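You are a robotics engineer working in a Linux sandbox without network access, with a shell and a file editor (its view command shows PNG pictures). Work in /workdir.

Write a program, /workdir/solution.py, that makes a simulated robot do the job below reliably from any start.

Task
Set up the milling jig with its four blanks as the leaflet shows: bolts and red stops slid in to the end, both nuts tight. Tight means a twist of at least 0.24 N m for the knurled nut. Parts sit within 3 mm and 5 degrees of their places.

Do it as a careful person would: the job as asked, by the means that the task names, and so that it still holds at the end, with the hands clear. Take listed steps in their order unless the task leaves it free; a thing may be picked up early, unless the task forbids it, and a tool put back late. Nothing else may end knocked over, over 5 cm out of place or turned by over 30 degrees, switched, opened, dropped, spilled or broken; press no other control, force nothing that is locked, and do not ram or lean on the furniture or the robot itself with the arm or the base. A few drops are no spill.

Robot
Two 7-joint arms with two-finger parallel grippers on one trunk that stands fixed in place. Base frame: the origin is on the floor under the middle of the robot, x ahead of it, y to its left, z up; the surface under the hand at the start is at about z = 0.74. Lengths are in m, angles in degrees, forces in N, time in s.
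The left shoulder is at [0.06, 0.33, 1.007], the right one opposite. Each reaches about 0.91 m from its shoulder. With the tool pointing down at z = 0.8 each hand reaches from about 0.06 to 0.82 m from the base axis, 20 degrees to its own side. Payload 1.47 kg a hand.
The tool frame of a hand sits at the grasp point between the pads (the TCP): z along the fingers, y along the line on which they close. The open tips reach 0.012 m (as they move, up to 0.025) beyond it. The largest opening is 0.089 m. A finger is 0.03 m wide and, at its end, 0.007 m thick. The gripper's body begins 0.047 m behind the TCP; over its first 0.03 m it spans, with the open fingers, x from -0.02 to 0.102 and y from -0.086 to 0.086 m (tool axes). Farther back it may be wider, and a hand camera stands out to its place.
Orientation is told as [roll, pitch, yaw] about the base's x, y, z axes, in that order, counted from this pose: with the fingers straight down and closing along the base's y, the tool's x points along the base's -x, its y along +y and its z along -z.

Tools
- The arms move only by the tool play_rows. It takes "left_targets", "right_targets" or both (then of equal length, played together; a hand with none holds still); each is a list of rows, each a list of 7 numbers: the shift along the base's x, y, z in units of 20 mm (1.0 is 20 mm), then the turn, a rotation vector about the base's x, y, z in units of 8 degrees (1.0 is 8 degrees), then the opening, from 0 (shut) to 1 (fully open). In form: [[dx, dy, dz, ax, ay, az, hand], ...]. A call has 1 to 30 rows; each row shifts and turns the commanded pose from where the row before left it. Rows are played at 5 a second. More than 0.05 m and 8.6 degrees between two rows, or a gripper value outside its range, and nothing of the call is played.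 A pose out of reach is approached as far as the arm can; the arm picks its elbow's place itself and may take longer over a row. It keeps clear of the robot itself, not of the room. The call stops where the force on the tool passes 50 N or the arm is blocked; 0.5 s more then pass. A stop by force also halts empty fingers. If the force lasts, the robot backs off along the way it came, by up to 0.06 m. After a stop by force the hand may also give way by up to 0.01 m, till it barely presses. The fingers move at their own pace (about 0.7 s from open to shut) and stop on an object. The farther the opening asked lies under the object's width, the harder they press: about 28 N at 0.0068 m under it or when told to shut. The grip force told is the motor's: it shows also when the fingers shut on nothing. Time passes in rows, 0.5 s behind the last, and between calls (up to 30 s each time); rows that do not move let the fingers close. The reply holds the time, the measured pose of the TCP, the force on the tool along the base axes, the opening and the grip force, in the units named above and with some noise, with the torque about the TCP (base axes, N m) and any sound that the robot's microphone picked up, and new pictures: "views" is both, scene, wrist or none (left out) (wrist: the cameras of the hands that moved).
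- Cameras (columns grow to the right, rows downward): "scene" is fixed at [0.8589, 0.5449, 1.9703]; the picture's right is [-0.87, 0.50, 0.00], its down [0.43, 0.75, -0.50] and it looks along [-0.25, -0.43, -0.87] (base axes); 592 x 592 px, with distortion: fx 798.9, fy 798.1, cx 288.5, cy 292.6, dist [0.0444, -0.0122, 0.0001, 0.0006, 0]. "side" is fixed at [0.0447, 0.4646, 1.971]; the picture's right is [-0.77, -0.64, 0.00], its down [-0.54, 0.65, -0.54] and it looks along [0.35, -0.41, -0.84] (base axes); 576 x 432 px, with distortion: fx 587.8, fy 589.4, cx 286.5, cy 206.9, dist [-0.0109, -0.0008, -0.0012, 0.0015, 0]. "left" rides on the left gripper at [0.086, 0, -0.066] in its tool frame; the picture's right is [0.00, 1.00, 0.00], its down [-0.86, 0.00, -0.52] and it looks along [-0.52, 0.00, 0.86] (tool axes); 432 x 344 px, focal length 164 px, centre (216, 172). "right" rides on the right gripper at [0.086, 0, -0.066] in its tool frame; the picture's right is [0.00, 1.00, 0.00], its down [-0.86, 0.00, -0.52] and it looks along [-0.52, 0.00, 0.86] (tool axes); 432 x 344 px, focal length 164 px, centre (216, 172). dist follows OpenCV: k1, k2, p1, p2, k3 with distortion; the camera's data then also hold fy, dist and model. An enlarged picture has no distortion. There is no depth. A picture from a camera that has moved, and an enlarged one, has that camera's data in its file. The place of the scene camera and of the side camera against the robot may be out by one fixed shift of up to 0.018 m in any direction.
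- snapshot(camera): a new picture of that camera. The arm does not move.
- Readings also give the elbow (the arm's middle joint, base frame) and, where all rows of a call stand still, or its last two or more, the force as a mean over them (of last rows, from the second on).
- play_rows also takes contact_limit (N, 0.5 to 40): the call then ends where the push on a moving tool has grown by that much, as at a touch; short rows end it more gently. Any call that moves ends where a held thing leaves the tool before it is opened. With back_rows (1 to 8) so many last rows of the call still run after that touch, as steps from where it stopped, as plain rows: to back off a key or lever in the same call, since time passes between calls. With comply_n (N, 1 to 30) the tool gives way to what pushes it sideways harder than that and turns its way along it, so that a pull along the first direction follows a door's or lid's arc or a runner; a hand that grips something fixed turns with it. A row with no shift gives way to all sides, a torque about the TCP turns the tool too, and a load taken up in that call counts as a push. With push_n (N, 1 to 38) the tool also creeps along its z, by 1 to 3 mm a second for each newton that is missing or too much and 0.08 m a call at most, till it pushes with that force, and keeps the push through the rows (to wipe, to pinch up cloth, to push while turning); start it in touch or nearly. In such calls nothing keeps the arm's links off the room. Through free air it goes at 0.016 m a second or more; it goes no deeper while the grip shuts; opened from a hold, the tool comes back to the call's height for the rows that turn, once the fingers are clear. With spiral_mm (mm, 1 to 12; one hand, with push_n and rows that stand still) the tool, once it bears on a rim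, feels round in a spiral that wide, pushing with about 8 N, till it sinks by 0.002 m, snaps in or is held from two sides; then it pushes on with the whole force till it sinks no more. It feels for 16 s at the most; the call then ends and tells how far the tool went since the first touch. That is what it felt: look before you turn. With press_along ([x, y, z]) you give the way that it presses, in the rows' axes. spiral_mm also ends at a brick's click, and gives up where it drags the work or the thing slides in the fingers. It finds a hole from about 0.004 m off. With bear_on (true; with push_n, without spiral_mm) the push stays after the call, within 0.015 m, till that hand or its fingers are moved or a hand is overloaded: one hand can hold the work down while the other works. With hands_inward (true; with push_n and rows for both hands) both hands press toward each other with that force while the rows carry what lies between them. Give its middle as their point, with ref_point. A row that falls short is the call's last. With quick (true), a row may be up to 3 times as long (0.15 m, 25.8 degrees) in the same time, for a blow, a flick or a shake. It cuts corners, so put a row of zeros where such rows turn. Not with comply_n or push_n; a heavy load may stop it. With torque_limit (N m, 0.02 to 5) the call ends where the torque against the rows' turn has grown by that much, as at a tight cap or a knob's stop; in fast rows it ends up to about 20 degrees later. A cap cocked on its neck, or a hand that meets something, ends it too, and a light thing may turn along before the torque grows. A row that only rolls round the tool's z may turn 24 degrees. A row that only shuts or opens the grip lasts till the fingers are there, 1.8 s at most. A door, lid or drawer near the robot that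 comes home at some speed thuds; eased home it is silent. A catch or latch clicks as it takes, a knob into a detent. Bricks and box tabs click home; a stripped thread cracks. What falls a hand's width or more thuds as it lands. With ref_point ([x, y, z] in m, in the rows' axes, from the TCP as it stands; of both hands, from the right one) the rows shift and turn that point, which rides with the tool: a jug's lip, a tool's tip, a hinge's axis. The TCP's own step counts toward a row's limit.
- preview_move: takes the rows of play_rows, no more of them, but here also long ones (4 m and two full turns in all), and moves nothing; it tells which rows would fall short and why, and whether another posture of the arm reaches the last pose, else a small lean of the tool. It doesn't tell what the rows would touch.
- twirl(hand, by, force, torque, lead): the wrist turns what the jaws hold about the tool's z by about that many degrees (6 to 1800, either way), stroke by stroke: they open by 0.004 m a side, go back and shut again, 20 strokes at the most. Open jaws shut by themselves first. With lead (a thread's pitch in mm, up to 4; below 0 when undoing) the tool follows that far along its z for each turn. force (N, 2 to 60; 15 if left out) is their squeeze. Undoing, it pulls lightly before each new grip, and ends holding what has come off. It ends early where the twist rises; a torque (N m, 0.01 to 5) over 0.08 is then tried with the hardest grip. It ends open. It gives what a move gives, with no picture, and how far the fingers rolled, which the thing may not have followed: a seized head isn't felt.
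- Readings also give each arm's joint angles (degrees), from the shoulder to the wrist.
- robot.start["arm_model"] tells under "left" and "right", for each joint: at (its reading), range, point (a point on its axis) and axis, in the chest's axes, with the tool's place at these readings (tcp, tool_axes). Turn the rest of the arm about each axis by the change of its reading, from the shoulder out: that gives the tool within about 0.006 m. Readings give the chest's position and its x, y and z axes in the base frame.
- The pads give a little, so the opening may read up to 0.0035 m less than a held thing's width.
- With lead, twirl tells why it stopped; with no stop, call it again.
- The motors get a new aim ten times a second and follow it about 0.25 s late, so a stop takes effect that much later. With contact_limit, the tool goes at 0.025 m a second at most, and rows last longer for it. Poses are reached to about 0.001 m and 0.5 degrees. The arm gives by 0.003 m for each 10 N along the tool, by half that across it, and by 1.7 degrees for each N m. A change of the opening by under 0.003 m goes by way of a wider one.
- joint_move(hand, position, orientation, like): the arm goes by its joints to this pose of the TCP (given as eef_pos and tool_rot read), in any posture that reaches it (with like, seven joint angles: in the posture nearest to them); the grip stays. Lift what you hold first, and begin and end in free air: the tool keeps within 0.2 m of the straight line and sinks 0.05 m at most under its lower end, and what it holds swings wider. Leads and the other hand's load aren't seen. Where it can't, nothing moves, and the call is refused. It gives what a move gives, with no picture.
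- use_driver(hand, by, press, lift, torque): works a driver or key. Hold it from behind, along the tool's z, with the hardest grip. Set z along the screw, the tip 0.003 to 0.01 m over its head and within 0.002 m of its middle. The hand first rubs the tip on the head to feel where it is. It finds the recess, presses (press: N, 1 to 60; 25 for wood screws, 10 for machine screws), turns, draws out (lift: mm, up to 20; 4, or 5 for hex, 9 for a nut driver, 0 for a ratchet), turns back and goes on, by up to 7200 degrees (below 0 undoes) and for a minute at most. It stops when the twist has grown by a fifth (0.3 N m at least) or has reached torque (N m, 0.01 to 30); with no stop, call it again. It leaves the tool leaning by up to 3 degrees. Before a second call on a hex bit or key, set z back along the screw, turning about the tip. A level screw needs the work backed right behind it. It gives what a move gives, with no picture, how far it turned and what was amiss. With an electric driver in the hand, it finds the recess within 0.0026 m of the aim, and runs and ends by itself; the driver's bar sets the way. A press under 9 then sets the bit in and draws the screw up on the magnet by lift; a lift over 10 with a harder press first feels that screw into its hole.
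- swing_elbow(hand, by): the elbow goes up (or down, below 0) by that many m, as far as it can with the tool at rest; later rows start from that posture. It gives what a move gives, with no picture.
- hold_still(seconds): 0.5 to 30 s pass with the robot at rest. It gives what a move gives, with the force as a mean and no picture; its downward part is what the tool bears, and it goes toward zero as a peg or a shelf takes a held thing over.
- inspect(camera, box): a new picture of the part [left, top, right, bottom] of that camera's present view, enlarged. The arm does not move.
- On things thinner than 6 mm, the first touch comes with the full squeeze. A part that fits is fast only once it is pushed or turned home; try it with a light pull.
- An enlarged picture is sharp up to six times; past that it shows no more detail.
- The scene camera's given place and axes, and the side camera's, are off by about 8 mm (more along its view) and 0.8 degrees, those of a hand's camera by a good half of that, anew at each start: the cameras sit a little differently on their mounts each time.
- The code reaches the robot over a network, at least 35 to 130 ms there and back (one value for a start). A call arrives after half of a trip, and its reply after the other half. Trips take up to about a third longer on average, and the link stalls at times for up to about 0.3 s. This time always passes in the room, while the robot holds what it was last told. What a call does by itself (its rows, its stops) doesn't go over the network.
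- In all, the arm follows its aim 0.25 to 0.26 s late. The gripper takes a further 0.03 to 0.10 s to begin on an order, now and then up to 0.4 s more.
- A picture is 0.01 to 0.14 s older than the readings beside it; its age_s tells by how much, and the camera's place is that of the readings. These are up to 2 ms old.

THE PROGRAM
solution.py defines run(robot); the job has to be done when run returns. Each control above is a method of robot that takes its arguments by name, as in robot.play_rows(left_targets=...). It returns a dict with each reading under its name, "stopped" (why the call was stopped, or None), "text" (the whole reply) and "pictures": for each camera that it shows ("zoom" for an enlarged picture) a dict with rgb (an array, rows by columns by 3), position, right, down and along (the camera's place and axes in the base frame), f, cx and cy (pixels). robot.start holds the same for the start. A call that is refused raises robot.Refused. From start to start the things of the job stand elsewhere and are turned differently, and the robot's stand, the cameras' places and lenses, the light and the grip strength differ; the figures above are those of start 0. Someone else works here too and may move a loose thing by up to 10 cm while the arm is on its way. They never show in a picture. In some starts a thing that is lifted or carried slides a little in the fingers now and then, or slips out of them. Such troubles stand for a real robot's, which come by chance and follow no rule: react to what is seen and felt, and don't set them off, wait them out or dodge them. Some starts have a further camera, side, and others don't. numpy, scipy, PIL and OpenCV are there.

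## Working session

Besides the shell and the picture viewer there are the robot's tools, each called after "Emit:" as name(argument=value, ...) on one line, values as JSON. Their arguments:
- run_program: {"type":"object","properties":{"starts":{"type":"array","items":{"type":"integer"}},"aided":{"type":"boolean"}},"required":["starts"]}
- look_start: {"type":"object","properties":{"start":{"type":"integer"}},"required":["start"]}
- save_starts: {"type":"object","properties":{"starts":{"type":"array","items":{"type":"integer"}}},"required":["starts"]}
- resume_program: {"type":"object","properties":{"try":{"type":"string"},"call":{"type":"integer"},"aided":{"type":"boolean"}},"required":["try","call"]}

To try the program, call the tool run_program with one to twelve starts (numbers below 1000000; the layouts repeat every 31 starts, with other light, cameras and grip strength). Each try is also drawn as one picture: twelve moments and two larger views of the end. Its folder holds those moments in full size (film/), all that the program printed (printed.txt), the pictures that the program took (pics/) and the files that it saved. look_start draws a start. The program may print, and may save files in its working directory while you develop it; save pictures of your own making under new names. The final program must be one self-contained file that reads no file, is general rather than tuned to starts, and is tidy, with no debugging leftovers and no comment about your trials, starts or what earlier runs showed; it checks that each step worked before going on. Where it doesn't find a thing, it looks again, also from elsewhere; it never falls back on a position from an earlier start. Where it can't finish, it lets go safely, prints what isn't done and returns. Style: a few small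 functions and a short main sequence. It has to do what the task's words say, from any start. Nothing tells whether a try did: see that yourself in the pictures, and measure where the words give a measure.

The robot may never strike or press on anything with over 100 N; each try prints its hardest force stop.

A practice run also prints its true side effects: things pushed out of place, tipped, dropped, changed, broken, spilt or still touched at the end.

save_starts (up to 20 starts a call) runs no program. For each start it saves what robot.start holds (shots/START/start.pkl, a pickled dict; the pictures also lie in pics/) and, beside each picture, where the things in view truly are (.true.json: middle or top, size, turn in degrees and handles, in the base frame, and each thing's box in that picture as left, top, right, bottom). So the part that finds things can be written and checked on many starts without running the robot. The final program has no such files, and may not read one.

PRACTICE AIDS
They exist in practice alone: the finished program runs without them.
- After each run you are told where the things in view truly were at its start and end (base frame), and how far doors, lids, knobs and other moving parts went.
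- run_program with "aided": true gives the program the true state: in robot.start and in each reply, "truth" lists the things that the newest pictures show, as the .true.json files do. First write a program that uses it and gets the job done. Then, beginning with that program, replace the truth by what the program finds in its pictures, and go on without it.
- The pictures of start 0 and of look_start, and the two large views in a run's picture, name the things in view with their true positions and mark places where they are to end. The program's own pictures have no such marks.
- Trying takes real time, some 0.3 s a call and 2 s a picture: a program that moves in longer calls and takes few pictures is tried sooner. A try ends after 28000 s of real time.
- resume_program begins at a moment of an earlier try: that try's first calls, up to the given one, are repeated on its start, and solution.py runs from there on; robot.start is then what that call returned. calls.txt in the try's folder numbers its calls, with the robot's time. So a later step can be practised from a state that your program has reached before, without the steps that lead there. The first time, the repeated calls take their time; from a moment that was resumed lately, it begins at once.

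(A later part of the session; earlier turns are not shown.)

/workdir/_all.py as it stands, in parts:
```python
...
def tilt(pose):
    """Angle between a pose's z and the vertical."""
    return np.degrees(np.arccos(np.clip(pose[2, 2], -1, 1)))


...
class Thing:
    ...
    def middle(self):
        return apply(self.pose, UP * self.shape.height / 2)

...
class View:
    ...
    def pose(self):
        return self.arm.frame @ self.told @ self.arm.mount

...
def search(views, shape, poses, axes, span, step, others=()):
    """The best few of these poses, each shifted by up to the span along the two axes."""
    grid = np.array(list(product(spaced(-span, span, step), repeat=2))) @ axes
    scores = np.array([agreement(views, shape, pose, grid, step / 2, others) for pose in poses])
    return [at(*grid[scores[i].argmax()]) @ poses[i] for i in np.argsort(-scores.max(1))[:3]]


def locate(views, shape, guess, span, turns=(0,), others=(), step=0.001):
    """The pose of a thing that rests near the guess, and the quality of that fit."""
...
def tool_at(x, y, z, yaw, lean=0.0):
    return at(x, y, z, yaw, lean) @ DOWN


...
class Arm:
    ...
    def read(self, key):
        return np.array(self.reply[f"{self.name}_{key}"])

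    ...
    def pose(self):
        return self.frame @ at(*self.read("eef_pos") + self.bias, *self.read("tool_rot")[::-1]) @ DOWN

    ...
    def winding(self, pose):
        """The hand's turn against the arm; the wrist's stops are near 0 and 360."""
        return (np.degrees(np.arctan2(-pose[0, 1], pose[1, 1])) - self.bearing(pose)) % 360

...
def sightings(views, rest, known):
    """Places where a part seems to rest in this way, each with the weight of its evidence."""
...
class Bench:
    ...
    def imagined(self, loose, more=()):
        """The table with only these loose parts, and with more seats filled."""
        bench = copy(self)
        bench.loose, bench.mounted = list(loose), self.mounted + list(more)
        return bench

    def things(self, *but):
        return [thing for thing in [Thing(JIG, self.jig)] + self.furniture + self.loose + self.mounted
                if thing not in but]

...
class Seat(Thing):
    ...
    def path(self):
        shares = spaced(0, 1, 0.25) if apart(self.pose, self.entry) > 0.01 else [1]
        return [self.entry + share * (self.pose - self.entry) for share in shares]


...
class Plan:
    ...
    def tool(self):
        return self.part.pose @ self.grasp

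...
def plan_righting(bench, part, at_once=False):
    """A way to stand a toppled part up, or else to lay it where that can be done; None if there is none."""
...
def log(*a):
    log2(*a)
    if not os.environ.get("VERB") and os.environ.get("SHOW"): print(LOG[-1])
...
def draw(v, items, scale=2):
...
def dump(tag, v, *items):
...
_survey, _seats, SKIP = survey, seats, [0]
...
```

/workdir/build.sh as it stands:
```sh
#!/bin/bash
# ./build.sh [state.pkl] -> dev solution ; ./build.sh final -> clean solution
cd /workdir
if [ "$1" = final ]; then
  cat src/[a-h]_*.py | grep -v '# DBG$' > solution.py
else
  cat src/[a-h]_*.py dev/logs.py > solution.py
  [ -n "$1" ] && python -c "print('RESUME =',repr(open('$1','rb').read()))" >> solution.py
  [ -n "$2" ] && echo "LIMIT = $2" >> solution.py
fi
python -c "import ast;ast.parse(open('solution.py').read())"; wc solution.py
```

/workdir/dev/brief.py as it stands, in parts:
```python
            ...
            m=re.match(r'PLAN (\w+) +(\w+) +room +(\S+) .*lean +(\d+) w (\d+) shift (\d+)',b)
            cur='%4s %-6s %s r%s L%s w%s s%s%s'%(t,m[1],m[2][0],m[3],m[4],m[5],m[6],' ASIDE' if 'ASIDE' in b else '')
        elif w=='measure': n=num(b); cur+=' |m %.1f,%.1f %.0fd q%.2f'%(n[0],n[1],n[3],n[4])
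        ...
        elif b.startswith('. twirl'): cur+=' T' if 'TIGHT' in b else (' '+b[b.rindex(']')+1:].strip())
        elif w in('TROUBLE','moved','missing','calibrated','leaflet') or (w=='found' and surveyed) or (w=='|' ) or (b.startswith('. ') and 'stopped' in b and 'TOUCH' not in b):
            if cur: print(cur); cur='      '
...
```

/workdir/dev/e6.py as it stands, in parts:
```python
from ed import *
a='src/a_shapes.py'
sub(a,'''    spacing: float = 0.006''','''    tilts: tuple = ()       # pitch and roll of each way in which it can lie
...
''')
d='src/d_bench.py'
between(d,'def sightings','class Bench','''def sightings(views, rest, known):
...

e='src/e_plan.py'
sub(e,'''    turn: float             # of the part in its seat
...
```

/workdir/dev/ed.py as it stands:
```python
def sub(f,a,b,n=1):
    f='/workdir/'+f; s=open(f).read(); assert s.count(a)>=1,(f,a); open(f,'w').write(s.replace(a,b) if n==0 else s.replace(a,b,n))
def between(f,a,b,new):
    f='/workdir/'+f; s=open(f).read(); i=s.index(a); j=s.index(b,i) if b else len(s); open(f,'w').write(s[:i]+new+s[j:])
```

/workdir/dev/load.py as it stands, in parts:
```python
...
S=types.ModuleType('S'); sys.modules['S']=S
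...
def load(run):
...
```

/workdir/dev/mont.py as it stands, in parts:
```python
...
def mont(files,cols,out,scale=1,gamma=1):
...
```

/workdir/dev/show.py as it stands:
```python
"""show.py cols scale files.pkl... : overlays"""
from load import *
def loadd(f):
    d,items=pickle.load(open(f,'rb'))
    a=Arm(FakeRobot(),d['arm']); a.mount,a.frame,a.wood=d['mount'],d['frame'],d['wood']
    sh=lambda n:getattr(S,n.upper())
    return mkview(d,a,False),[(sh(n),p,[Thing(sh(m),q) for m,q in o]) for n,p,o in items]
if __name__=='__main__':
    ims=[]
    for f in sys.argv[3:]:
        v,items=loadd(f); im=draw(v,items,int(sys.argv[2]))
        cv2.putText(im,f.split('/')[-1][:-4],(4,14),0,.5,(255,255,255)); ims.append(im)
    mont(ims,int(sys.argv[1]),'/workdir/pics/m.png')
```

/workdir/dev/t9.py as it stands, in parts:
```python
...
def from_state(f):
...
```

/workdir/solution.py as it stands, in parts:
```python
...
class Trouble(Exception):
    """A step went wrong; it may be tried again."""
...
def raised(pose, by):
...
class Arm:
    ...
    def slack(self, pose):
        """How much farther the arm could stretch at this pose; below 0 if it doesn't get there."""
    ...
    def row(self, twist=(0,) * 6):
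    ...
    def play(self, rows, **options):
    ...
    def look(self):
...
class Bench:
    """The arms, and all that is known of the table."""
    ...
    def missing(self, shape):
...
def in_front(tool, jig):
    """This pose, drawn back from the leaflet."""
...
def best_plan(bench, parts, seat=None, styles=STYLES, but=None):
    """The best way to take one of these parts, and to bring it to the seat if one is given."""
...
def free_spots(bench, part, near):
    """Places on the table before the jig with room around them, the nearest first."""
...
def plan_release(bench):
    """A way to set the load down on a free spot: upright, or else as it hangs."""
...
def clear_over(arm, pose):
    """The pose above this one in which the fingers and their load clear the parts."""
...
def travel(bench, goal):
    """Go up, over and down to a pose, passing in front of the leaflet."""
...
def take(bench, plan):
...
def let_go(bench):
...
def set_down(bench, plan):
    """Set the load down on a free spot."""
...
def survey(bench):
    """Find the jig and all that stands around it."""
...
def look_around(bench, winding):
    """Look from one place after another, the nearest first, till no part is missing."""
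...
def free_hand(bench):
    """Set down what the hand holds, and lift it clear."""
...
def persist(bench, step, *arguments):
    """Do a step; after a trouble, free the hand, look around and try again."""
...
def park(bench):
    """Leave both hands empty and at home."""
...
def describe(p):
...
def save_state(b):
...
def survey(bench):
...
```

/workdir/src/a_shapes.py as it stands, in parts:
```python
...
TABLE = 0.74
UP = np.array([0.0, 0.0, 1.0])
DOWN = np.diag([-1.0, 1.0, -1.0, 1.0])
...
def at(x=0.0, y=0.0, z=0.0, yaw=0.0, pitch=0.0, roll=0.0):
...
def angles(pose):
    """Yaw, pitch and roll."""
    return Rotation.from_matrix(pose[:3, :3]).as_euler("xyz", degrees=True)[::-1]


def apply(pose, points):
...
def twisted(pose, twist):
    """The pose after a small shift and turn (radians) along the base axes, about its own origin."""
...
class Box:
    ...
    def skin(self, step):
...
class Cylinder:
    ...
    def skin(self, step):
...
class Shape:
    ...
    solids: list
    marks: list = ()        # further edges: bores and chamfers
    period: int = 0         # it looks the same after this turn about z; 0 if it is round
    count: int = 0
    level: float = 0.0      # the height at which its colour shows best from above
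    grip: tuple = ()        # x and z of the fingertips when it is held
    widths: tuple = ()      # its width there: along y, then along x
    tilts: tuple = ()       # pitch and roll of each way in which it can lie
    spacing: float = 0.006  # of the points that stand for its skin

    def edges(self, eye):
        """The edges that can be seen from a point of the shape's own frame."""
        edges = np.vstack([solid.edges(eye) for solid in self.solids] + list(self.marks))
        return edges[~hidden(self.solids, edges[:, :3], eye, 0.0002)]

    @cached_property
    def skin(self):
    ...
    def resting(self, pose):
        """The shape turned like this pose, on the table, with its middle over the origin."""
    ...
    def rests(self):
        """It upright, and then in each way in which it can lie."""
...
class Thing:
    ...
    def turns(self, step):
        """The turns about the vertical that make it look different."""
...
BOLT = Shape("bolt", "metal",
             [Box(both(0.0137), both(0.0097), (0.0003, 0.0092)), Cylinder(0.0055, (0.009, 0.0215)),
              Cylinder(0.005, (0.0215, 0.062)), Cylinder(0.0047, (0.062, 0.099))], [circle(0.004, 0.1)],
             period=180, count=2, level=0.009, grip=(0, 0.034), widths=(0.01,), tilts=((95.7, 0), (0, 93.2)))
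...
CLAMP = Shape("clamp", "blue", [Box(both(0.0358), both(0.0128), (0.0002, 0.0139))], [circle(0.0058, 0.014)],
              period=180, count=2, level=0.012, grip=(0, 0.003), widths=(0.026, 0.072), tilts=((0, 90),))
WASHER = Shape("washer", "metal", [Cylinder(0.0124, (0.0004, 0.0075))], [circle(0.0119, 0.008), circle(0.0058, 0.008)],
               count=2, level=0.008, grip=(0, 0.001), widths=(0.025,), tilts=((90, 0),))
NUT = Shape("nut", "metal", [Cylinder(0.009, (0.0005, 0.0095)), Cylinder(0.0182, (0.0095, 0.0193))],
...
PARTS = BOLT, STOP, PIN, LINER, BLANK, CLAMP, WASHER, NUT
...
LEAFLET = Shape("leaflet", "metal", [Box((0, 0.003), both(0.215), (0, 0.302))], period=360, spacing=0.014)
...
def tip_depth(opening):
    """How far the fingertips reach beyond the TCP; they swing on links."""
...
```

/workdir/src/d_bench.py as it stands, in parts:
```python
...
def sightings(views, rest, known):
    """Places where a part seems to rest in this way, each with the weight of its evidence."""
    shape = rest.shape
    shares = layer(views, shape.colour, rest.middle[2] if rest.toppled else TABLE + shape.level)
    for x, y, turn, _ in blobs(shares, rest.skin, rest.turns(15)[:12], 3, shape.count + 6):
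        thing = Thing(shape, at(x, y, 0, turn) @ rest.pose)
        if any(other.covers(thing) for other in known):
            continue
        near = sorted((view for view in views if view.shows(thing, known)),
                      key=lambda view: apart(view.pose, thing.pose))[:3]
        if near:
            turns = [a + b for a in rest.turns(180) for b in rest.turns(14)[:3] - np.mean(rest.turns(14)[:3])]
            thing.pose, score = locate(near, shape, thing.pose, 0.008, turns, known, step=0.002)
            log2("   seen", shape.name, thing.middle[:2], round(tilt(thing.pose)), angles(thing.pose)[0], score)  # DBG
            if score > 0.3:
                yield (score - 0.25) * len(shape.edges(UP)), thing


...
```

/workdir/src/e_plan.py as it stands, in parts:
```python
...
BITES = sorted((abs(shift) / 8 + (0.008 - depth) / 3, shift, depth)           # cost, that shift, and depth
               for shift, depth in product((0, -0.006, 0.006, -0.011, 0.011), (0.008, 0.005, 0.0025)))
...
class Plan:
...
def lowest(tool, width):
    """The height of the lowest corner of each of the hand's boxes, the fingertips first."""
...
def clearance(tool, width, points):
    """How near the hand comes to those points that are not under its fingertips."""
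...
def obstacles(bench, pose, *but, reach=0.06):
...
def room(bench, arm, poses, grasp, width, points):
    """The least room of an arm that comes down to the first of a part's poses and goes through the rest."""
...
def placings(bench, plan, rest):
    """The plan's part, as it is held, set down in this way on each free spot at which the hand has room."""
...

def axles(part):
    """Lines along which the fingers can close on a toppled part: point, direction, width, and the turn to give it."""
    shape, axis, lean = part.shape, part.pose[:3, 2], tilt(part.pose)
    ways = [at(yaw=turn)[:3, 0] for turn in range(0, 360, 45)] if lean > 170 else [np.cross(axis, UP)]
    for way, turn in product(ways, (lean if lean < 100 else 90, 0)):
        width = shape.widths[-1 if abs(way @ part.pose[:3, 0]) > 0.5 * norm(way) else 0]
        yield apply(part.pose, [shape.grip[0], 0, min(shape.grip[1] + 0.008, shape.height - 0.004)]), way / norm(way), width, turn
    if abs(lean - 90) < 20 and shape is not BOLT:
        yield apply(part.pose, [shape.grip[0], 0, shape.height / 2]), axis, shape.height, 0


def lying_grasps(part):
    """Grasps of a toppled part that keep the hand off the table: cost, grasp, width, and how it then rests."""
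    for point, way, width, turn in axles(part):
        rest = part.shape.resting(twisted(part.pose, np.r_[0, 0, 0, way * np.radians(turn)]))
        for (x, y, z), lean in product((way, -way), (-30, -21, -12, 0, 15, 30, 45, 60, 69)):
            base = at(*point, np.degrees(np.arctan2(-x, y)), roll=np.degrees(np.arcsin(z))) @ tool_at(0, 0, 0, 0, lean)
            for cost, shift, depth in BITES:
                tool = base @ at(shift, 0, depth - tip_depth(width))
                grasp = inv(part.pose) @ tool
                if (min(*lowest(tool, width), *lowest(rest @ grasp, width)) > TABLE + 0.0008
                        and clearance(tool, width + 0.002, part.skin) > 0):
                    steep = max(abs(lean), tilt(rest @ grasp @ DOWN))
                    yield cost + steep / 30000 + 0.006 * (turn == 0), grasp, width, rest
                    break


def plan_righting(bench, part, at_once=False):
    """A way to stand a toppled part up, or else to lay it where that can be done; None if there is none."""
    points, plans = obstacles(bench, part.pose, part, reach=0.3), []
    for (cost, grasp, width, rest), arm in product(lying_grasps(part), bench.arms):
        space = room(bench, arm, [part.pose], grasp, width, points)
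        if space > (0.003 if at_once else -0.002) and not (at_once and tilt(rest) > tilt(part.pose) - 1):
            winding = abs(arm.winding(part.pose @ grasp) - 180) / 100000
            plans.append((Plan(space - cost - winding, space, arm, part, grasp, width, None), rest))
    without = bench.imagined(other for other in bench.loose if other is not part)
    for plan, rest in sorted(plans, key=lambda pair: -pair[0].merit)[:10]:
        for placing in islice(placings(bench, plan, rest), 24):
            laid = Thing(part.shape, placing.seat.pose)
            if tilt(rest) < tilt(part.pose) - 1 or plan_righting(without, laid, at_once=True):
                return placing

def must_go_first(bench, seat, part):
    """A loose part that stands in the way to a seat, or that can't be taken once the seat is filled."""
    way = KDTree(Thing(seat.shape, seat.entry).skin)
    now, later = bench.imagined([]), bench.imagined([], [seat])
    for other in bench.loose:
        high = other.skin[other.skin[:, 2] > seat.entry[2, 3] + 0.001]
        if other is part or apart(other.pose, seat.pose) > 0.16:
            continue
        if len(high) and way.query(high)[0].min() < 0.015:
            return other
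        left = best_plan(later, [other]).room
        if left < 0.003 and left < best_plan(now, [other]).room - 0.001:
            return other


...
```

View /workdir/pics/m.png

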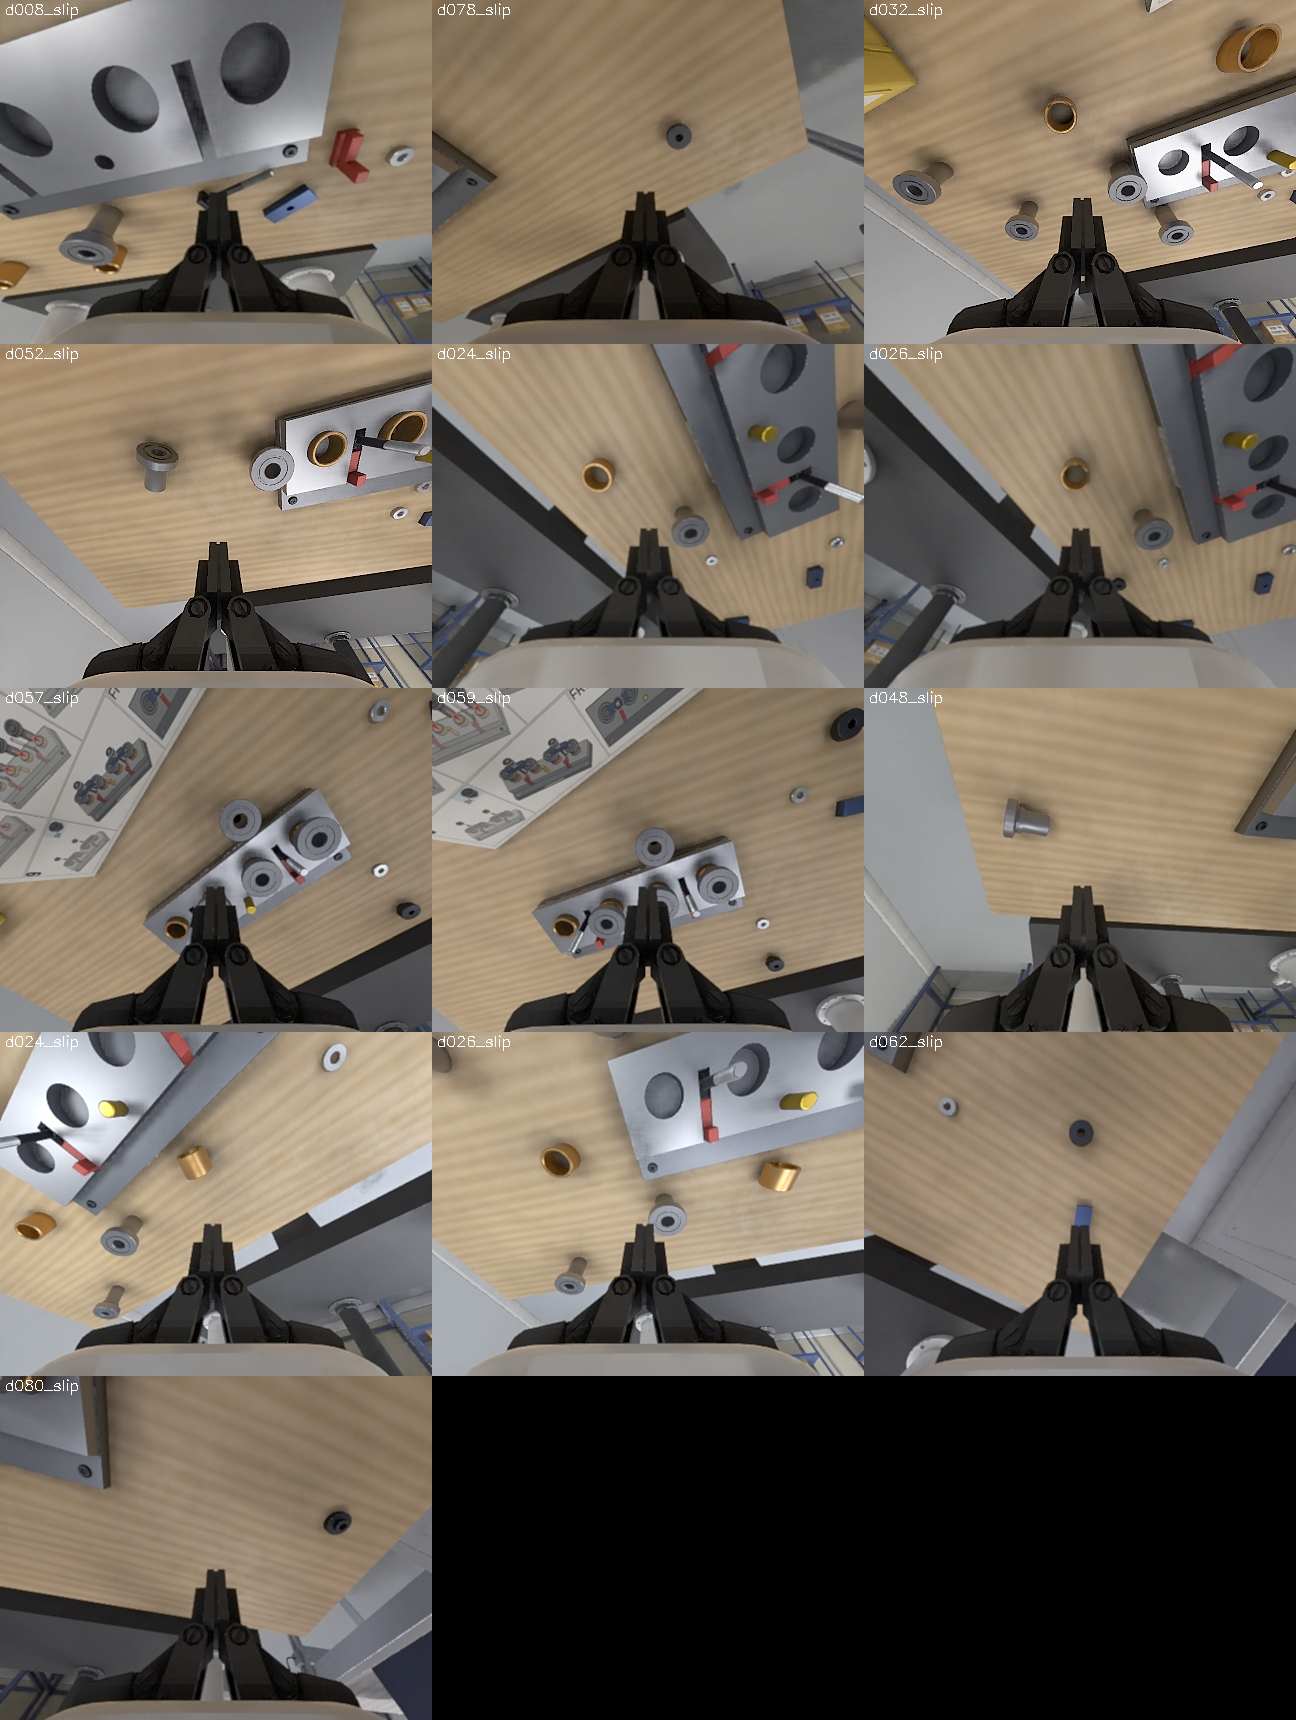

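```bash
cd /workdir/dev && cat > t17.py <<'EOF'
"""sightings on slip pictures"""
from load import *
from t9 import from_state
from show import loadd
import re,os
ims=[]
for f in sorted(glob.glob('/workdir/runs/0[12][09]_*/d*slip.pkl')):
    d=os.path.dirname(f); name=os.path.basename(f)[:-4]
    lines=open(d+'/log.txt').read().split('\n')
    i=[k for k,l in enumerate(lines) if name in l][0]; t=float(lines[i][:5])
    sh=re.search(r'a (\w+) slipped',[l for l in lines[:i] if 'slipped' in l][-1])[1]
    pl=[l for l in lines[:i] if 'PLAN' in l][-1]; xy=np.array([float(x) for x in re.search(r'from \[(.*?)\]',pl)[1].split()])
    st=[s for s in sorted(glob.glob(d+'/state_*.pkl')) if float(s[-11:-4])<=t][-1]
    b=from_state(st); part=min((p for p in b.loose if p.shape.name==sh),key=lambda p:norm(p.pose[:2,3]-xy)); b.loose.remove(part)
    v,_=loadd(f); t0=time.time()
    hints=[h for rest in part.shape.rests for h in sightings([v],rest,b.things())]
    hints.sort(key=lambda h:-h[0])
    print(f[14:],sh,'%.1fs'%(time.time()-t0),[(round(w),round(tilt(h.pose)),h.middle[:2].round(3).tolist()) for w,h in hints[:5]])
    ims.append(draw(v,[(h.shape,h.pose) for w,h in hints[:1]],2)[:500])
    pickle.dump((st,sh,xy,hints[0][1].pose if hints else None),open('drop_%s_%s.pkl'%(os.path.basename(d),name),'wb'))
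mont([ims[k] for k in (0,3,8,9,10,12)],2,'/workdir/pics/m.png')
EOF
python t17.py; rm -f log.txt
```

```text
019_start5/d008_slip.pkl bolt 3.3s []
020_start0/d078_slip.pkl nut 5.2s [(139, 0, [0.327, -0.536]), (99, 44, [0.326, -0.534]), (86, 180, [0.323, -0.536]), (77, 44, [0.455, -0.251]), (66, 44, [0.513, -0.25])]
020_start10/d032_slip.pkl liner 1.8s [(140, 0, [0.711, 0.266]), (118, 90, [0.837, 0.45]), (75, 90, [0.709, 0.264]), (47, 90, [0.836, 0.442]), (35, 0, [0.721, 0.258])]
020_start10/d052_slip.pkl blank 1.4s [(15, 0, [0.623, 0.36]), (14, 76, [0.617, 0.383]), (13, 180, [0.631, 0.366])]
020_start15/d024_slip.pkl liner 1.4s [(169, 0, [0.35, 0.109]), (76, 90, [0.355, 0.112]), (38, 90, [0.337, 0.108])]
020_start15/d026_slip.pkl liner 1.1s [(117, 0, [0.36, 0.104]), (70, 0, [0.365, 0.115]), (49, 90, [0.363, 0.107])]
020_start15/d057_slip.pkl blank 1.4s [(130, 0, [0.674, -0.022]), (62, 180, [0.67, -0.022]), (25, 76, [0.672, -0.026])]
020_start15/d059_slip.pkl blank 1.7s [(129, 0, [0.674, -0.018]), (51, 180, [0.668, -0.011]), (23, 76, [0.669, -0.019]), (16, 0, [0.726, -0.282]), (15, 0, [0.727, -0.282])]
020_start5/d048_slip.pkl blank 3.1s [(77, 76, [0.431, 0.434])]
020_start7/d024_slip.pkl liner 1.0s [(93, 90, [0.499, 0.033]), (49, 0, [0.497, 0.032])]
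020_start7/d026_slip.pkl liner 2.4s [(162, 0, [0.602, 0.349]), (161, 0, [0.602, 0.349]), (84, 90, [0.503, 0.043]), (80, 90, [0.497, 0.034]), (71, 90, [0.604, 0.34])]
020_start9/d062_slip.pkl clamp 1.8s [(100, 0, [0.422, -0.426])]
020_start9/d080_slip.pkl nut 2.8s [(117, 180, [0.528, -0.428]), (116, 0, [0.53, -0.417]), (40, 90, [0.527, -0.416]), (34, 44, [0.527, -0.413]), (30, 44, [0.583, -0.093])]/workdir/dev/t17.py:16: UserWarning: Gimbal lock detected. Setting third angle to zero since it is not possible to uniquely determine all angles.
  hints=[h for rest in part.shape.rests for h in sightings([v],rest,b.things())]
```

View /workdir/pics/m.png

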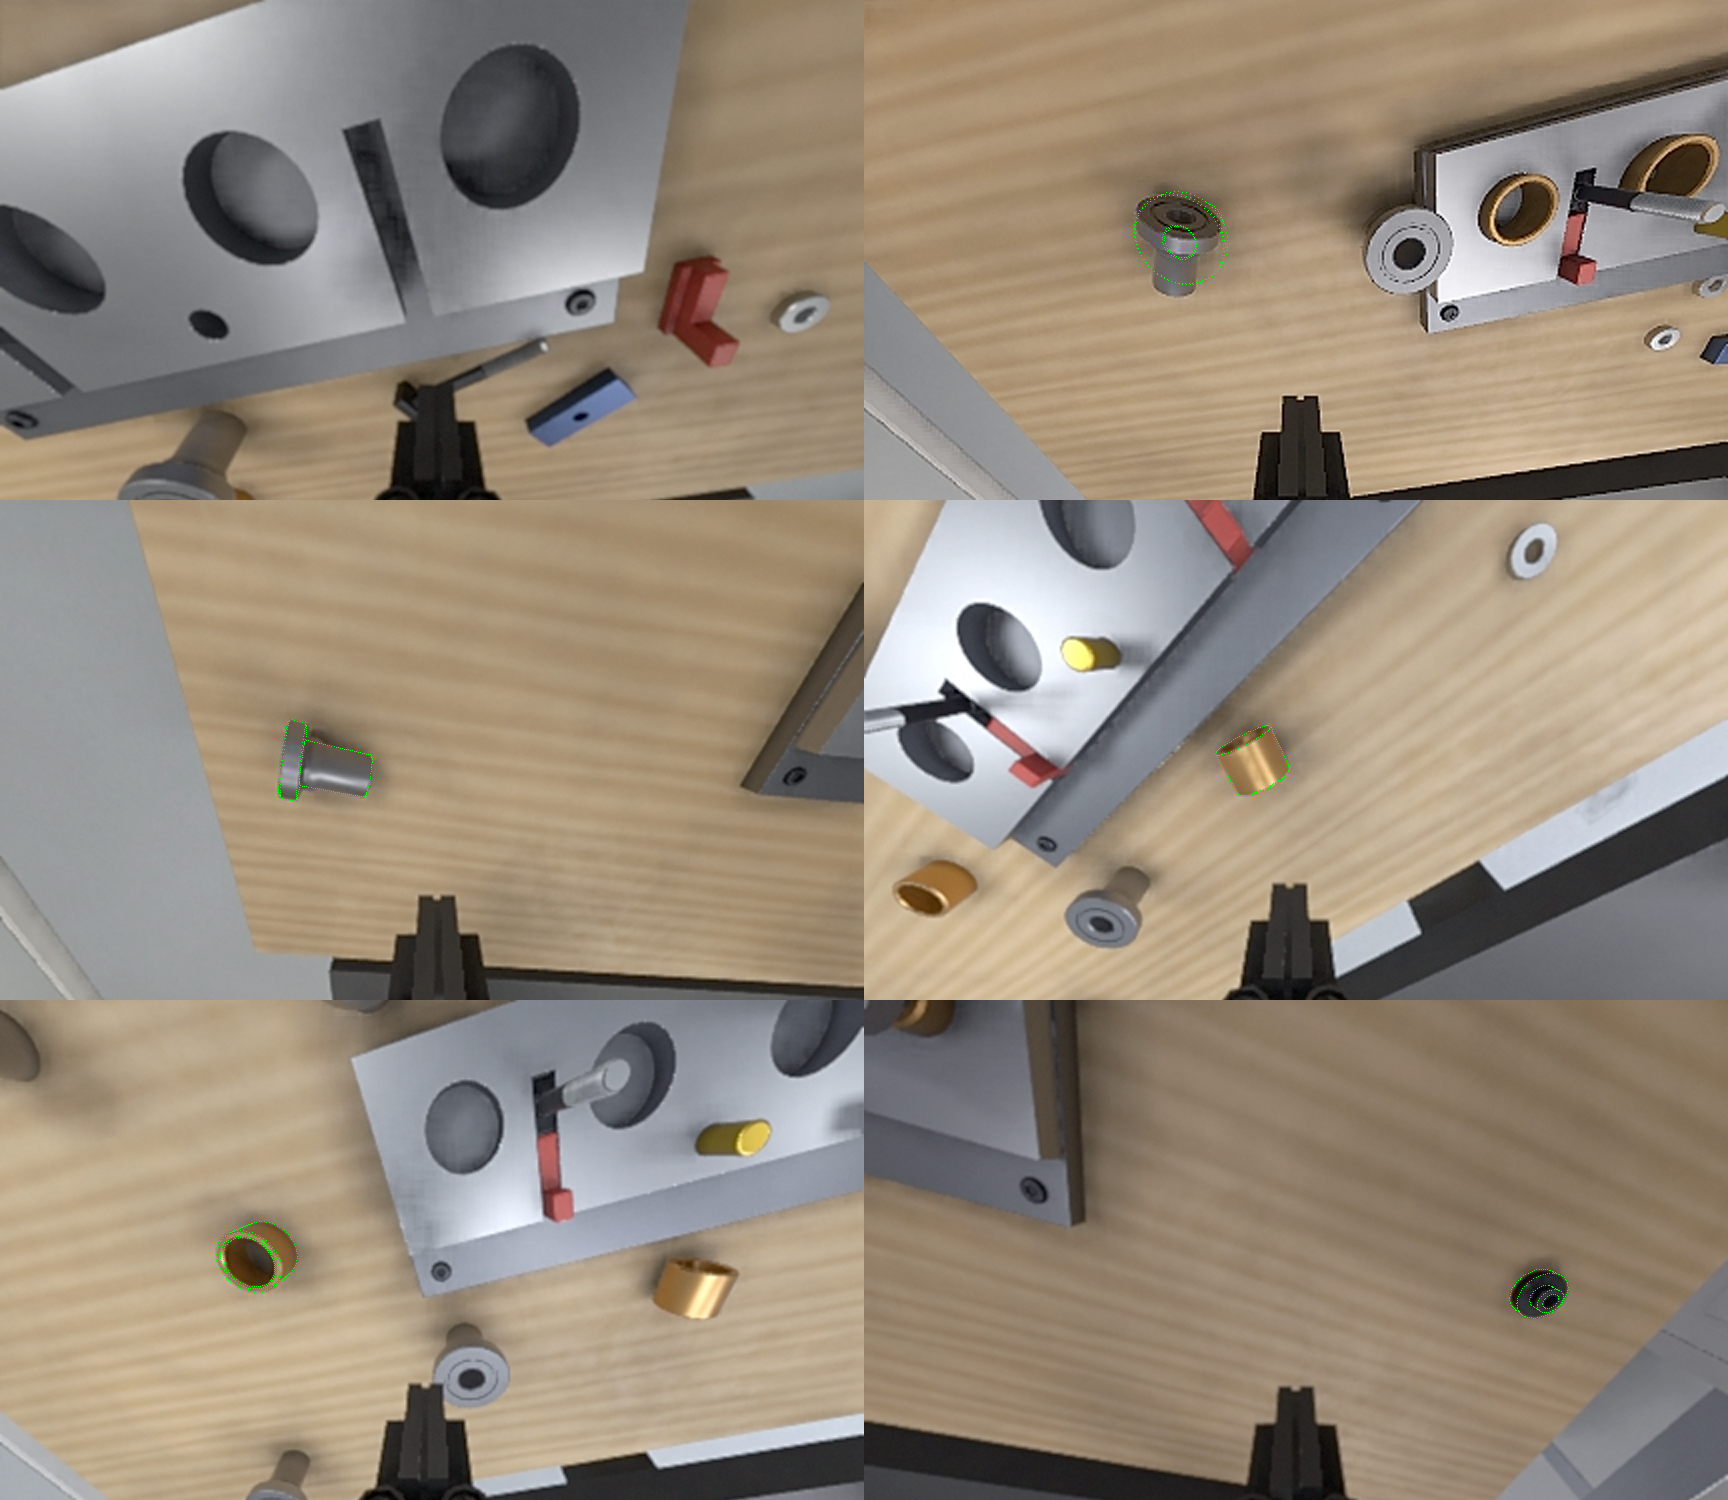

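```bash
cd /workdir/dev && python - <<'EOF'
from ed import *
sub('src/d_bench.py','''            turns = [a + b for a in rest.turns(180) for b in rest.turns(14)[:3] - np.mean(rest.turns(14)[:3])]
            thing.pose, score = locate(near, shape, thing.pose, 0.008, turns, known, step=0.002)
''','''            span = 0.02 if rest.toppled else 0.008
            thing.pose, score = locate(near, shape, thing.pose, span, rest.turns(15), known, step=0.002)
''')
sub('src/a_shapes.py','''    """Yaw, pitch and roll."""
    return Rotation.from_matrix(pose[:3, :3]).as_euler("xyz", degrees=True)[::-1]
''','''    """Yaw, pitch and roll."""
    (a, _, _), (b, _, _), (c, d, e) = pose[:3, :3]
    return np.degrees(np.arctan2([b, -c, d], [a, np.hypot(a, b), e]))
''')
EOF
python t17.py; python t16.py 020_start0 020_start2 020_start7 020_start15; rm -f log.txt
cat > t18.py <<'EOF'
"""plan_righting on random drops"""
from load import *
from t9 import from_state
from scipy.spatial import KDTree
from collections import Counter
rng=np.random.default_rng(int(sys.argv[1])); N=int(sys.argv[2]); only=sys.argv[3:]
runs=sorted(glob.glob('/workdir/runs/020_*'))
res={}
def drop(b,part,rest):
    pts=KDTree(np.vstack([t.skin[:,:2] for t in b.things(part) if t.shape is not LEAFLET]))
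    for k in range(200):
        pose=at(*(part.pose[:2,3]+rng.normal(0,.04,2)),0,rng.uniform(0,360))@rest.pose
        t=Thing(part.shape,pose)
        if pts.query(t.skin[:,:2])[0].min()>.004 and t.middle[0]>.29: return pose
for shape in PARTS:
  if only and shape.name not in only: continue
  for rest in shape.rests[1:]:
    out=[];t0=time.time()
    for n in range(N):
        while True:
            b=from_state(rng.choice(glob.glob(rng.choice(runs)+'/state_*')))
            if len(b.mounted)<19 and S._seats(b.jig)[len(b.mounted)].shape is shape and any(p.shape is shape for p in b.loose): break
        c=[p for p in b.loose if p.shape is shape]; part=c[rng.integers(len(c))]
        part.pose=drop(b,part,rest); steps=''; start=part.pose
        for k in range(4):
            if not part.toppled: break
            p=plan_righting(b,part)
            if p is None: steps+='X'; break
            steps+='%s(%.0f>%.0f r%.0f)'%('U' if tilt(p.seat.pose)<tilt(part.pose)-1 else 'm',tilt(p.tool@DOWN),tilt(p.seat.pose@p.grasp@DOWN),p.room*1000)
            part.pose=p.seat.pose
        if part.toppled: steps+=str(((Thing(shape,start).middle-b.jig[:3,3])[:2]).round(2))
        out.append(steps)
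    print(shape.name,round(tilt(rest.pose)),'fail',sum('[' in s for s in out),'/',N,'%.1fs'%((time.time()-t0)/N),'\n   ','  '.join(out),flush=True)
EOF
python t18.py 0 8; rm -f log.txt
```

```text
< truncated: earlier output is in /tmp/bash_jobs.1000/f0ee316b13d3/stdout >
537]), (103, 44, [0.189, -0.452]), (86, 180, [0.323, -0.536]), (77, 44, [0.455, -0.251])]
020_start10/d032_slip.pkl liner 2.6s [(149, 90, [0.843, 0.446]), (149, 90, [0.843, 0.445]), (149, 90, [0.843, 0.445]), (140, 0, [0.711, 0.266]), (77, 90, [0.709, 0.264])]
020_start10/d052_slip.pkl blank 1.7s [(120, 76, [0.609, 0.38]), (15, 0, [0.623, 0.36]), (13, 180, [0.631, 0.366])]
020_start15/d024_slip.pkl liner 1.6s [(169, 0, [0.35, 0.109]), (91, 90, [0.354, 0.108]), (88, 90, [0.354, 0.109])]
020_start15/d026_slip.pkl liner 1.4s [(117, 0, [0.36, 0.104]), (78, 90, [0.361, 0.108]), (70, 0, [0.365, 0.115])]
020_start15/d057_slip.pkl blank 1.9s [(130, 0, [0.674, -0.022]), (62, 180, [0.67, -0.022]), (34, 76, [0.666, -0.029])]
020_start15/d059_slip.pkl blank 2.1s [(129, 0, [0.674, -0.018]), (51, 180, [0.668, -0.011]), (32, 76, [0.668, -0.02]), (16, 0, [0.726, -0.282]), (15, 0, [0.727, -0.282])]
020_start5/d048_slip.pkl blank 4.0s [(77, 76, [0.431, 0.434]), (32, 76, [0.184, 0.415]), (13, 180, [0.465, 0.069])]
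020_start7/d024_slip.pkl liner 1.3s [(93, 90, [0.499, 0.033]), (49, 0, [0.497, 0.032])]
020_start7/d026_slip.pkl liner 3.8s [(162, 0, [0.602, 0.349]), (161, 0, [0.602, 0.349]), (127, 90, [0.499, 0.036]), (127, 90, [0.499, 0.036]), (121, 90, [0.498, 0.034])]
020_start9/d062_slip.pkl clamp 2.0s [(100, 0, [0.422, -0.426]), (76, 90, [0.41, -0.424]), (23, 0, [0.438, -0.441])]
020_start9/d080_slip.pkl nut 3.8s [(117, 180, [0.528, -0.428]), (116, 0, [0.53, -0.417]), (100, 44, [0.53, -0.417]), (67, 90, [0.527, -0.418]), (41, 180, [0.562, -0.075])]
020_start0 19 19 [] 19.3s
020_start2 19 19 [] 17.3s
020_start7 19 19 [('clamp', np.float64(1.7), 0)] 17.5s
020_start15 19 19 [('nut', np.float64(2.1), 0), ('pin', np.float64(1.7), 0)] 20.0s
bolt 96 fail 2 / 8 0.5s 
    m(0>0 r7)U(30>66 r7)  U(21>75 r7)  m(12>12 r7)U(30>66 r7)  m(0>0 r7)U(21>75 r7)  U(30>66 r7)  m(0>0 r7)U(21>75 r7)  X[ 0.07 -0.29]  X[ 0.2  -0.26]
bolt 93 fail 1 / 8 0.4s 
    U(21>72 r7)  m(0>0 r3)U(21>72 r7)  m(0>0 r7)U(60>33 r7)  X[ 0.16 -0.12]  m(0>0 r7)U(30>63 r7)  m(15>15 r7)U(30>63 r7)  U(21>72 r7)  m(0>0 r7)U(30>63 r7)
stop 98 fail 1 / 8 0.9s 
    m(0>0 r6)U(60>38 r7)  m(0>0 r7)U(60>38 r7)  m(0>0 r7)U(60>38 r7)  m(0>0 r7)U(60>38 r7)  m(8>8 r3)U(60>38 r7)  X[-0.   -0.22]  m(0>0 r7)U(60>38 r7)  m(8>8 r7)U(60>38 r7)
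stop 98 fail 2 / 8 1.8s 
    m(8>8 r7)m(0>0 r7)m(0>0 r7)m(0>0 r7)[ 0.11 -0.11]  m(0>0 r7)U(60>38 r7)  m(0>0 r7)m(0>0 r7)m(0>0 r7)m(0>0 r7)[ 0.08 -0.14]  m(0>0 r7)U(60>38 r7)  m(0>0 r7)U(60>38 r7)  m(8>8 r7)U(60>38 r7)  m(8>8 r7)U(60>38 r7)  m(0>0 r7)U(60>38 r7)
stop 90 fail 0 / 8 0.4s 
    U(21>69 r7)  m(0>0 r7)U(45>45 r7)  U(45>45 r7)  U(45>45 r7)  U(30>60 r7)  U(30>60 r7)  m(0>0 r7)U(30>60 r7)  m(0>0 r7)U(30>60 r7)
stop 90 fail 0 / 8 0.7s 
    m(0>0 r-2)U(30>60 r7)  m(0>0 r7)U(60>30 r7)  U(21>69 r6)  m(30>30 r7)U(30>60 r7)  m(0>0 r6)U(21>69 r7)  U(30>60 r7)  U(30>60 r7)  U(30>60 r5)
stop 145 fail 2 / 8 0.3s 
    X[ 0.19 -0.1 ]  U(12>78 r7)U(12>43 r7)  X[ 0.03 -0.21]  U(45>45 r7)U(30>25 r7)  U(30>60 r7)U(30>25 r7)  U(12>78 r7)U(12>43 r7)  U(12>78 r7)U(12>43 r7)  U(21>69 r7)U(30>25 r7)
pin 90 fail 0 / 8 0.6s 
    U(21>69 r7)  m(0>0 r4)U(60>30 r7)  U(30>60 r7)  m(0>0 r-0)U(12>78 r7)  U(30>60 r7)  m(30>30 r-2)U(30>60 r7)  U(21>69 r7)  m(30>30 r7)U(30>60 r7)
liner 90 fail 1 / 8 0.5s 
    U(30>60 r6)  m(0>0 r7)U(21>69 r7)  m(0>0 r7)U(60>30 r7)  U(30>60 r7)  X[0.26 0.25]  U(30>60 r7)  m(15>15 r7)U(30>60 r7)  m(0>0 r7)U(12>78 r7)
blank 76 fail 0 / 8 0.5s 
    m(14>14 r7)U(30>46 r7)  U(30>46 r7)  U(30>46 r7)  U(30>46 r7)  m(14>14 r7)U(30>46 r7)  m(18>18 r5)U(21>55 r7)  U(30>46 r7)  m(20>20 r7)U(45>31 r7)
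blank 180 fail 0 / 8 1.3s 
    U(21>69 r7)U(45>45 r7)  U(21>69 r7)U(30>60 r7)  U(21>69 r7)U(45>45 r7)  U(60>30 r7)U(0>90 r7)  U(21>69 r7)U(45>45 r7)  U(21>69 r7)U(21>69 r7)  U(21>69 r7)U(0>90 r7)  U(60>30 r7)U(30>60 r7)
clamp 90 fail 8 / 8 48.2s 
    X[-0.28 -0.48]  X[ 0.07 -0.36]  X[ 0.19 -0.36]  X[-0.17 -0.42]  X[ 0.15 -0.37]  X[-0.17 -0.54]  X[-0.15 -0.57]  X[-0.04 -0.38]
Still running in the background as job /tmp/bash_jobs.1000/f0ee316b13d3 (pid 5173).
```

```bash
kill -- -$(cat /tmp/bash_jobs.1000/f0ee316b13d3/pid); cd /workdir/dev && python - <<'EOF'
from ed import *
between('src/e_plan.py','def axles(part):','def must_go_first',
'''def axles(part):
    """Lines along which the fingers can close on a toppled part: point, direction, width, and the turn to give it."""
    shape, axis, lean = part.shape, part.pose[:3, 2], tilt(part.pose)
    x, z = shape.grip
    ways = [at(yaw=turn)[:3, 0] for turn in range(0, 360, 45)] if lean > 170 else [np.cross(axis, UP)]
    for way, turn in product(ways, (lean - shape.settles if lean < 100 else 90, 0)):
        width = shape.widths[-1 if abs(way @ part.pose[:3, 0]) > 0.5 * norm(way) else 0]
        yield apply(part.pose, [x, 0, min(z + 0.008, shape.height - 0.004)]), way / norm(way), width, turn
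    if abs(lean - 90) < 20 and shape is not BOLT:
        yield apply(part.pose, [x, 0, shape.height / 2]), axis, shape.height, 0


def lying_grasps(part):
    """Grasps of a toppled part that keep the hand off the table: cost, grasp, width, and how it then rests."""
    for point, way, width, turn in axles(part):
        rest = part.shape.resting(twisted(part.pose, np.r_[0, 0, 0, way * np.radians(turn)]))
        for (x, y, z), lean in product((way, -way), (-30, -21, -12, 0, 15, 30, 45, 60, 69)):
            base = at(*point, np.degrees(np.arctan2(-x, y)), roll=np.degrees(np.arcsin(z))) @ tool_at(0, 0, 0, 0, lean)
            for cost, shift, depth in BITES:
                tool = base @ at(shift, 0, depth - tip_depth(width))
                grasp = inv(part.pose) @ tool
                if (min(*lowest(tool, width), *lowest(rest @ grasp, width)) > TABLE + 0.0008
                        and clearance(tool, width + 0.002, part.skin) > 0):
                    yield cost + max(abs(lean), tilt(rest @ grasp @ DOWN)) / 30000, grasp, width, rest
                    break


def lying_plans(bench, part, rising, least):
    """Ways with this much room to take a toppled part and to set it down, turned toward upright or not."""
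    points, plans = obstacles(bench, part.pose, part, reach=0.3), []
    for (cost, grasp, width, rest), arm in product(lying_grasps(part), bench.arms):
        if rising == (tilt(rest) < tilt(part.pose) - 1):
            space = room(bench, arm, [part.pose], grasp, width, points)
            merit = space - cost - abs(arm.winding(part.pose @ grasp) - 180) / 100000
            plans += [(Plan(merit, space, arm, part, grasp, width, None), rest)] * int(space > least)
    for plan, rest in sorted(plans, key=lambda pair: -pair[0].merit)[:6]:
        yield from islice(placings(bench, plan, rest), 12)


def plan_righting(bench, part):
    """A way to stand a toppled part up, or else to lay it where that can be done; None if there is none."""
    without = bench.imagined(other for other in bench.loose if other is not part)
    for least in (0.003, -0.002):
        for plan in lying_plans(bench, part, True, least):
            return plan
        for plan in lying_plans(bench, part, False, least):
            if any(lying_plans(without, Thing(part.shape, plan.seat.pose), True, 0.003)):
                return plan


''')
sub('src/a_shapes.py','''    spacing: float = 0.006''','''    settles: float = 0.0    # let go with this tilt, it falls flat by itself
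    spacing: float = 0.006''')
sub('src/a_shapes.py','''              period=180, count=2, level=0.012, grip=(0, 0.003), widths=(0.026, 0.072), tilts=((0, 90),))''',
'''              period=180, count=2, level=0.012, grip=(0, 0.003), widths=(0.026, 0.072), tilts=((0, 90),), settles=40)''')
sub('src/a_shapes.py','''widths=(0.025,), tilts=((90, 0),))''','''widths=(0.025,), tilts=((90, 0),), settles=45)''')
sub('dev/t18.py','''            part.pose=p.seat.pose
''','''            part.pose=p.seat.pose
            if 0<tilt(part.pose)<shape.settles+1: part.pose=at(*part.middle[:2],TABLE)
''')
EOF
timeout 560 python t18.py 0 6; rm -f log.txt
```

```text
bolt 96 fail 0 / 6 0.4s 
    m(0>0 r7)U(30>66 r7)  U(21>75 r7)  m(12>12 r7)U(30>66 r7)  U(12>84 r7)  U(30>66 r7)  m(0>0 r7)U(21>75 r7)
bolt 93 fail 2 / 6 0.5s 
    m(15>15 r7)U(60>33 r7)  X[ 0.2  -0.26]  U(21>72 r7)  m(0>0 r3)U(21>72 r7)  m(0>0 r7)U(60>33 r7)  X[ 0.16 -0.12]
stop 98 fail 0 / 6 1.3s 
    m(0>0 r7)U(60>38 r7)  m(0>0 r7)U(60>38 r7)  m(8>8 r7)U(60>38 r7)  m(0>0 r7)U(60>38 r7)  m(8>8 r7)U(60>38 r5)  m(0>0 r7)U(60>38 r7)
stop 98 fail 1 / 6 1.1s 
    m(0>0 r7)U(60>38 r7)  m(0>0 r7)U(60>38 r7)  m(15>15 r7)U(60>38 r7)  X[ 0.1  -0.15]  U(60>38 r7)  m(0>0 r7)U(60>38 r4)
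stop 90 fail 0 / 6 0.3s 
    m(0>0 r7)U(30>60 r7)  U(45>45 r7)  U(21>69 r7)  U(45>45 r7)  U(21>69 r7)  m(0>0 r4)U(45>45 r7)
stop 90 fail 0 / 6 0.4s 
    U(21>69 r7)  m(0>0 r7)U(60>30 r7)  U(60>30 r7)  U(30>60 r7)  U(30>60 r7)  U(30>60 r7)
stop 145 fail 2 / 6 0.7s 
    U(45>45 r7)U(30>25 r7)  U(30>60 r7)U(30>25 r7)  X[ 0.04 -0.29]  U(45>45 r7)U(30>25 r7)  m(30>30 r2)U(30>60 r7)U(30>25 r7)  X[ 0.16 -0.06]
pin 90 fail 1 / 6 0.5s 
    X[ 0.32 -0.21]  U(30>60 r7)  m(30>30 r7)U(30>60 r7)  m(0>0 r7)U(60>30 r7)  U(30>60 r7)  U(30>60 r7)
liner 90 fail 0 / 6 0.5s 
    U(21>69 r7)  m(0>0 r7)U(30>60 r7)  m(15>15 r7)U(12>78 r7)  m(0>0 r7)U(30>60 r7)  U(30>60 r7)  m(0>0 r7)U(12>78 r4)
blank 76 fail 0 / 6 0.3s 
    U(30>46 r7)  U(30>46 r7)  m(14>14 r7)U(45>31 r7)  U(30>46 r7)  U(12>64 r7)  U(21>55 r7)
blank 180 fail 0 / 6 1.2s 
    U(60>30 r7)U(12>78 r7)  U(21>69 r7)U(45>45 r7)  U(21>69 r7)U(45>45 r7)  U(21>69 r6)U(45>45 r7)  U(21>69 r7)U(0>90 r7)  U(60>30 r7)U(45>45 r7)
clamp 90 fail 1 / 6 0.3s 
    U(30>20 r7)  U(12>38 r7)  U(21>29 r7)  X[ 0.29 -0.31]  U(30>20 r7)  U(0>50 r7)
washer 90 fail 0 / 6 0.2s 
    U(21>24 r7)  U(15>30 r7)  U(21>24 r7)  U(12>33 r7)  U(21>24 r7)  U(21>24 r7)
nut 44 fail 0 / 6 0.2s 
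    U(30>14 r7)  U(0>44 r5)  U(21>23 r7)  U(21>23 r7)  U(0>44 r6)  U(30>14 r7)
nut 90 fail 0 / 6 0.4s 
    m(0>0 r7)U(60>30 r7)  U(60>30 r7)  m(15>15 r7)U(60>30 r7)  U(60>30 r7)  U(21>69 r7)  m(15>15 r7)U(60>30 r7)
```

```bash
cd /workdir && cat > dev/topple.py <<'EOF'

# ---- dev test: lay parts over, then let the recovery stand them up
def topple(bench, shape, rng):
    parts = [p for p in bench.loose if p.shape is shape and not p.toppled]
    plan = best_plan(bench, parts)
    if plan.room < .003: return False
    take(bench, plan); arm = plan.arm
    spots = [s for s in free_spots(bench, None, plan.part.pose)][:6]
    for k in range(200):
        s = spots[rng.integers(len(spots))] if spots and k > 60 else plan.part.pose
        lean = rng.uniform(*LEANS.get(shape.name, (45, 70)))
        tool = tool_at(s[0, 3], s[1, 3], TABLE + .15, rng.uniform(-180, 180), lean)
        low = raised(tool, TABLE + rng.uniform(.02, .04) - min(lowest(tool, arm.width).min(), apply(tool, arm.load.skin)[:, 2].min()))
        pts = np.vstack([t.skin for t in bench.things()])
        if min(arm.slack(low), arm.slack(clear_over(arm, low)), arm.slack(in_front(clear_over(arm, low), bench.jig))) > .02 and clearance(low, arm.width, pts) > .01 and KDTree(pts[:, :2]).query(apply(low, arm.load.middle)[:2])[0] > .05: break
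    else:
        set_down(bench, plan_release(bench)); return False
    travel(bench, low); let_go(bench); bench.arm.play([arm.row()] * 10)
    return True
LEANS = {"nut": (50, 90), "clamp": (60, 90), "washer": (70, 90), "blank": (40, 90), "liner": (60, 90)}
def stand_up(bench, shape):
    if bench.missing(shape): raise Trouble("missing")
    for _ in range(5):
        part = next((p for p in bench.loose if p.toppled), None)
        if not part: return
        save_state(bench)
        plan = plan_righting(bench, part)
        if not plan: raise Trouble("no righting")
        log("PLAN", describe(plan), "ASIDE", round(tilt(part.pose)), round(tilt(plan.seat.pose)), round(tilt(plan.seat.pose @ plan.grasp @ DOWN)))
        take(bench, plan); set_down(bench, plan)
        look_around(bench, 120)
def run(robot):
    bench = Bench(robot); survey(bench)
    rng = np.random.default_rng(int(bench.jig[0, 3] * 1e4) + SEED)
    for name in ORDER:
        shape = globals()[name.upper()]
        log("TROUBLE", "=== TEST", name)
        try:
            if not topple(bench, shape, rng): log("TROUBLE", "skip"); continue
        except Trouble as t:
            log("TROUBLE", "in topple", t)
        try:
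            free_hand(bench); look_around(bench, 120)
            dump("landed", bench.arm.look(), *[(p.shape, p.pose) for p in bench.loose if p.toppled])
            persist(bench, stand_up, shape)
            log("TROUBLE", "=== OK", name)
        except Trouble as t:
            log("TROUBLE", "=== FAILED", name, t); print("FAILED", name, t)
            if bench.missing(shape): shape.count -= bench.missing(shape)
    park(bench)
EOF
./build.sh && cat dev/topple.py >> solution.py && echo 'SEED=0; ORDER="bolt stop pin liner blank nut clamp washer".split()' >> solution.py
python - <<'EOF'
import re
s=open('/workdir/dev/brief.py').read()
s=s.replace("elif w in('TROUBLE',","elif w in('recognise','TROUBLE',").replace("' ASIDE' if 'ASIDE' in b else ''","b[b.index(' ASIDE'):] if 'ASIDE' in b else ''").replace("(w=='found' and surveyed)","(w=='found' and surveyed)")
open('/workdir/dev/brief.py','w').write(s)
EOF
```

```text
 1656  9927 78371 solution.py
```

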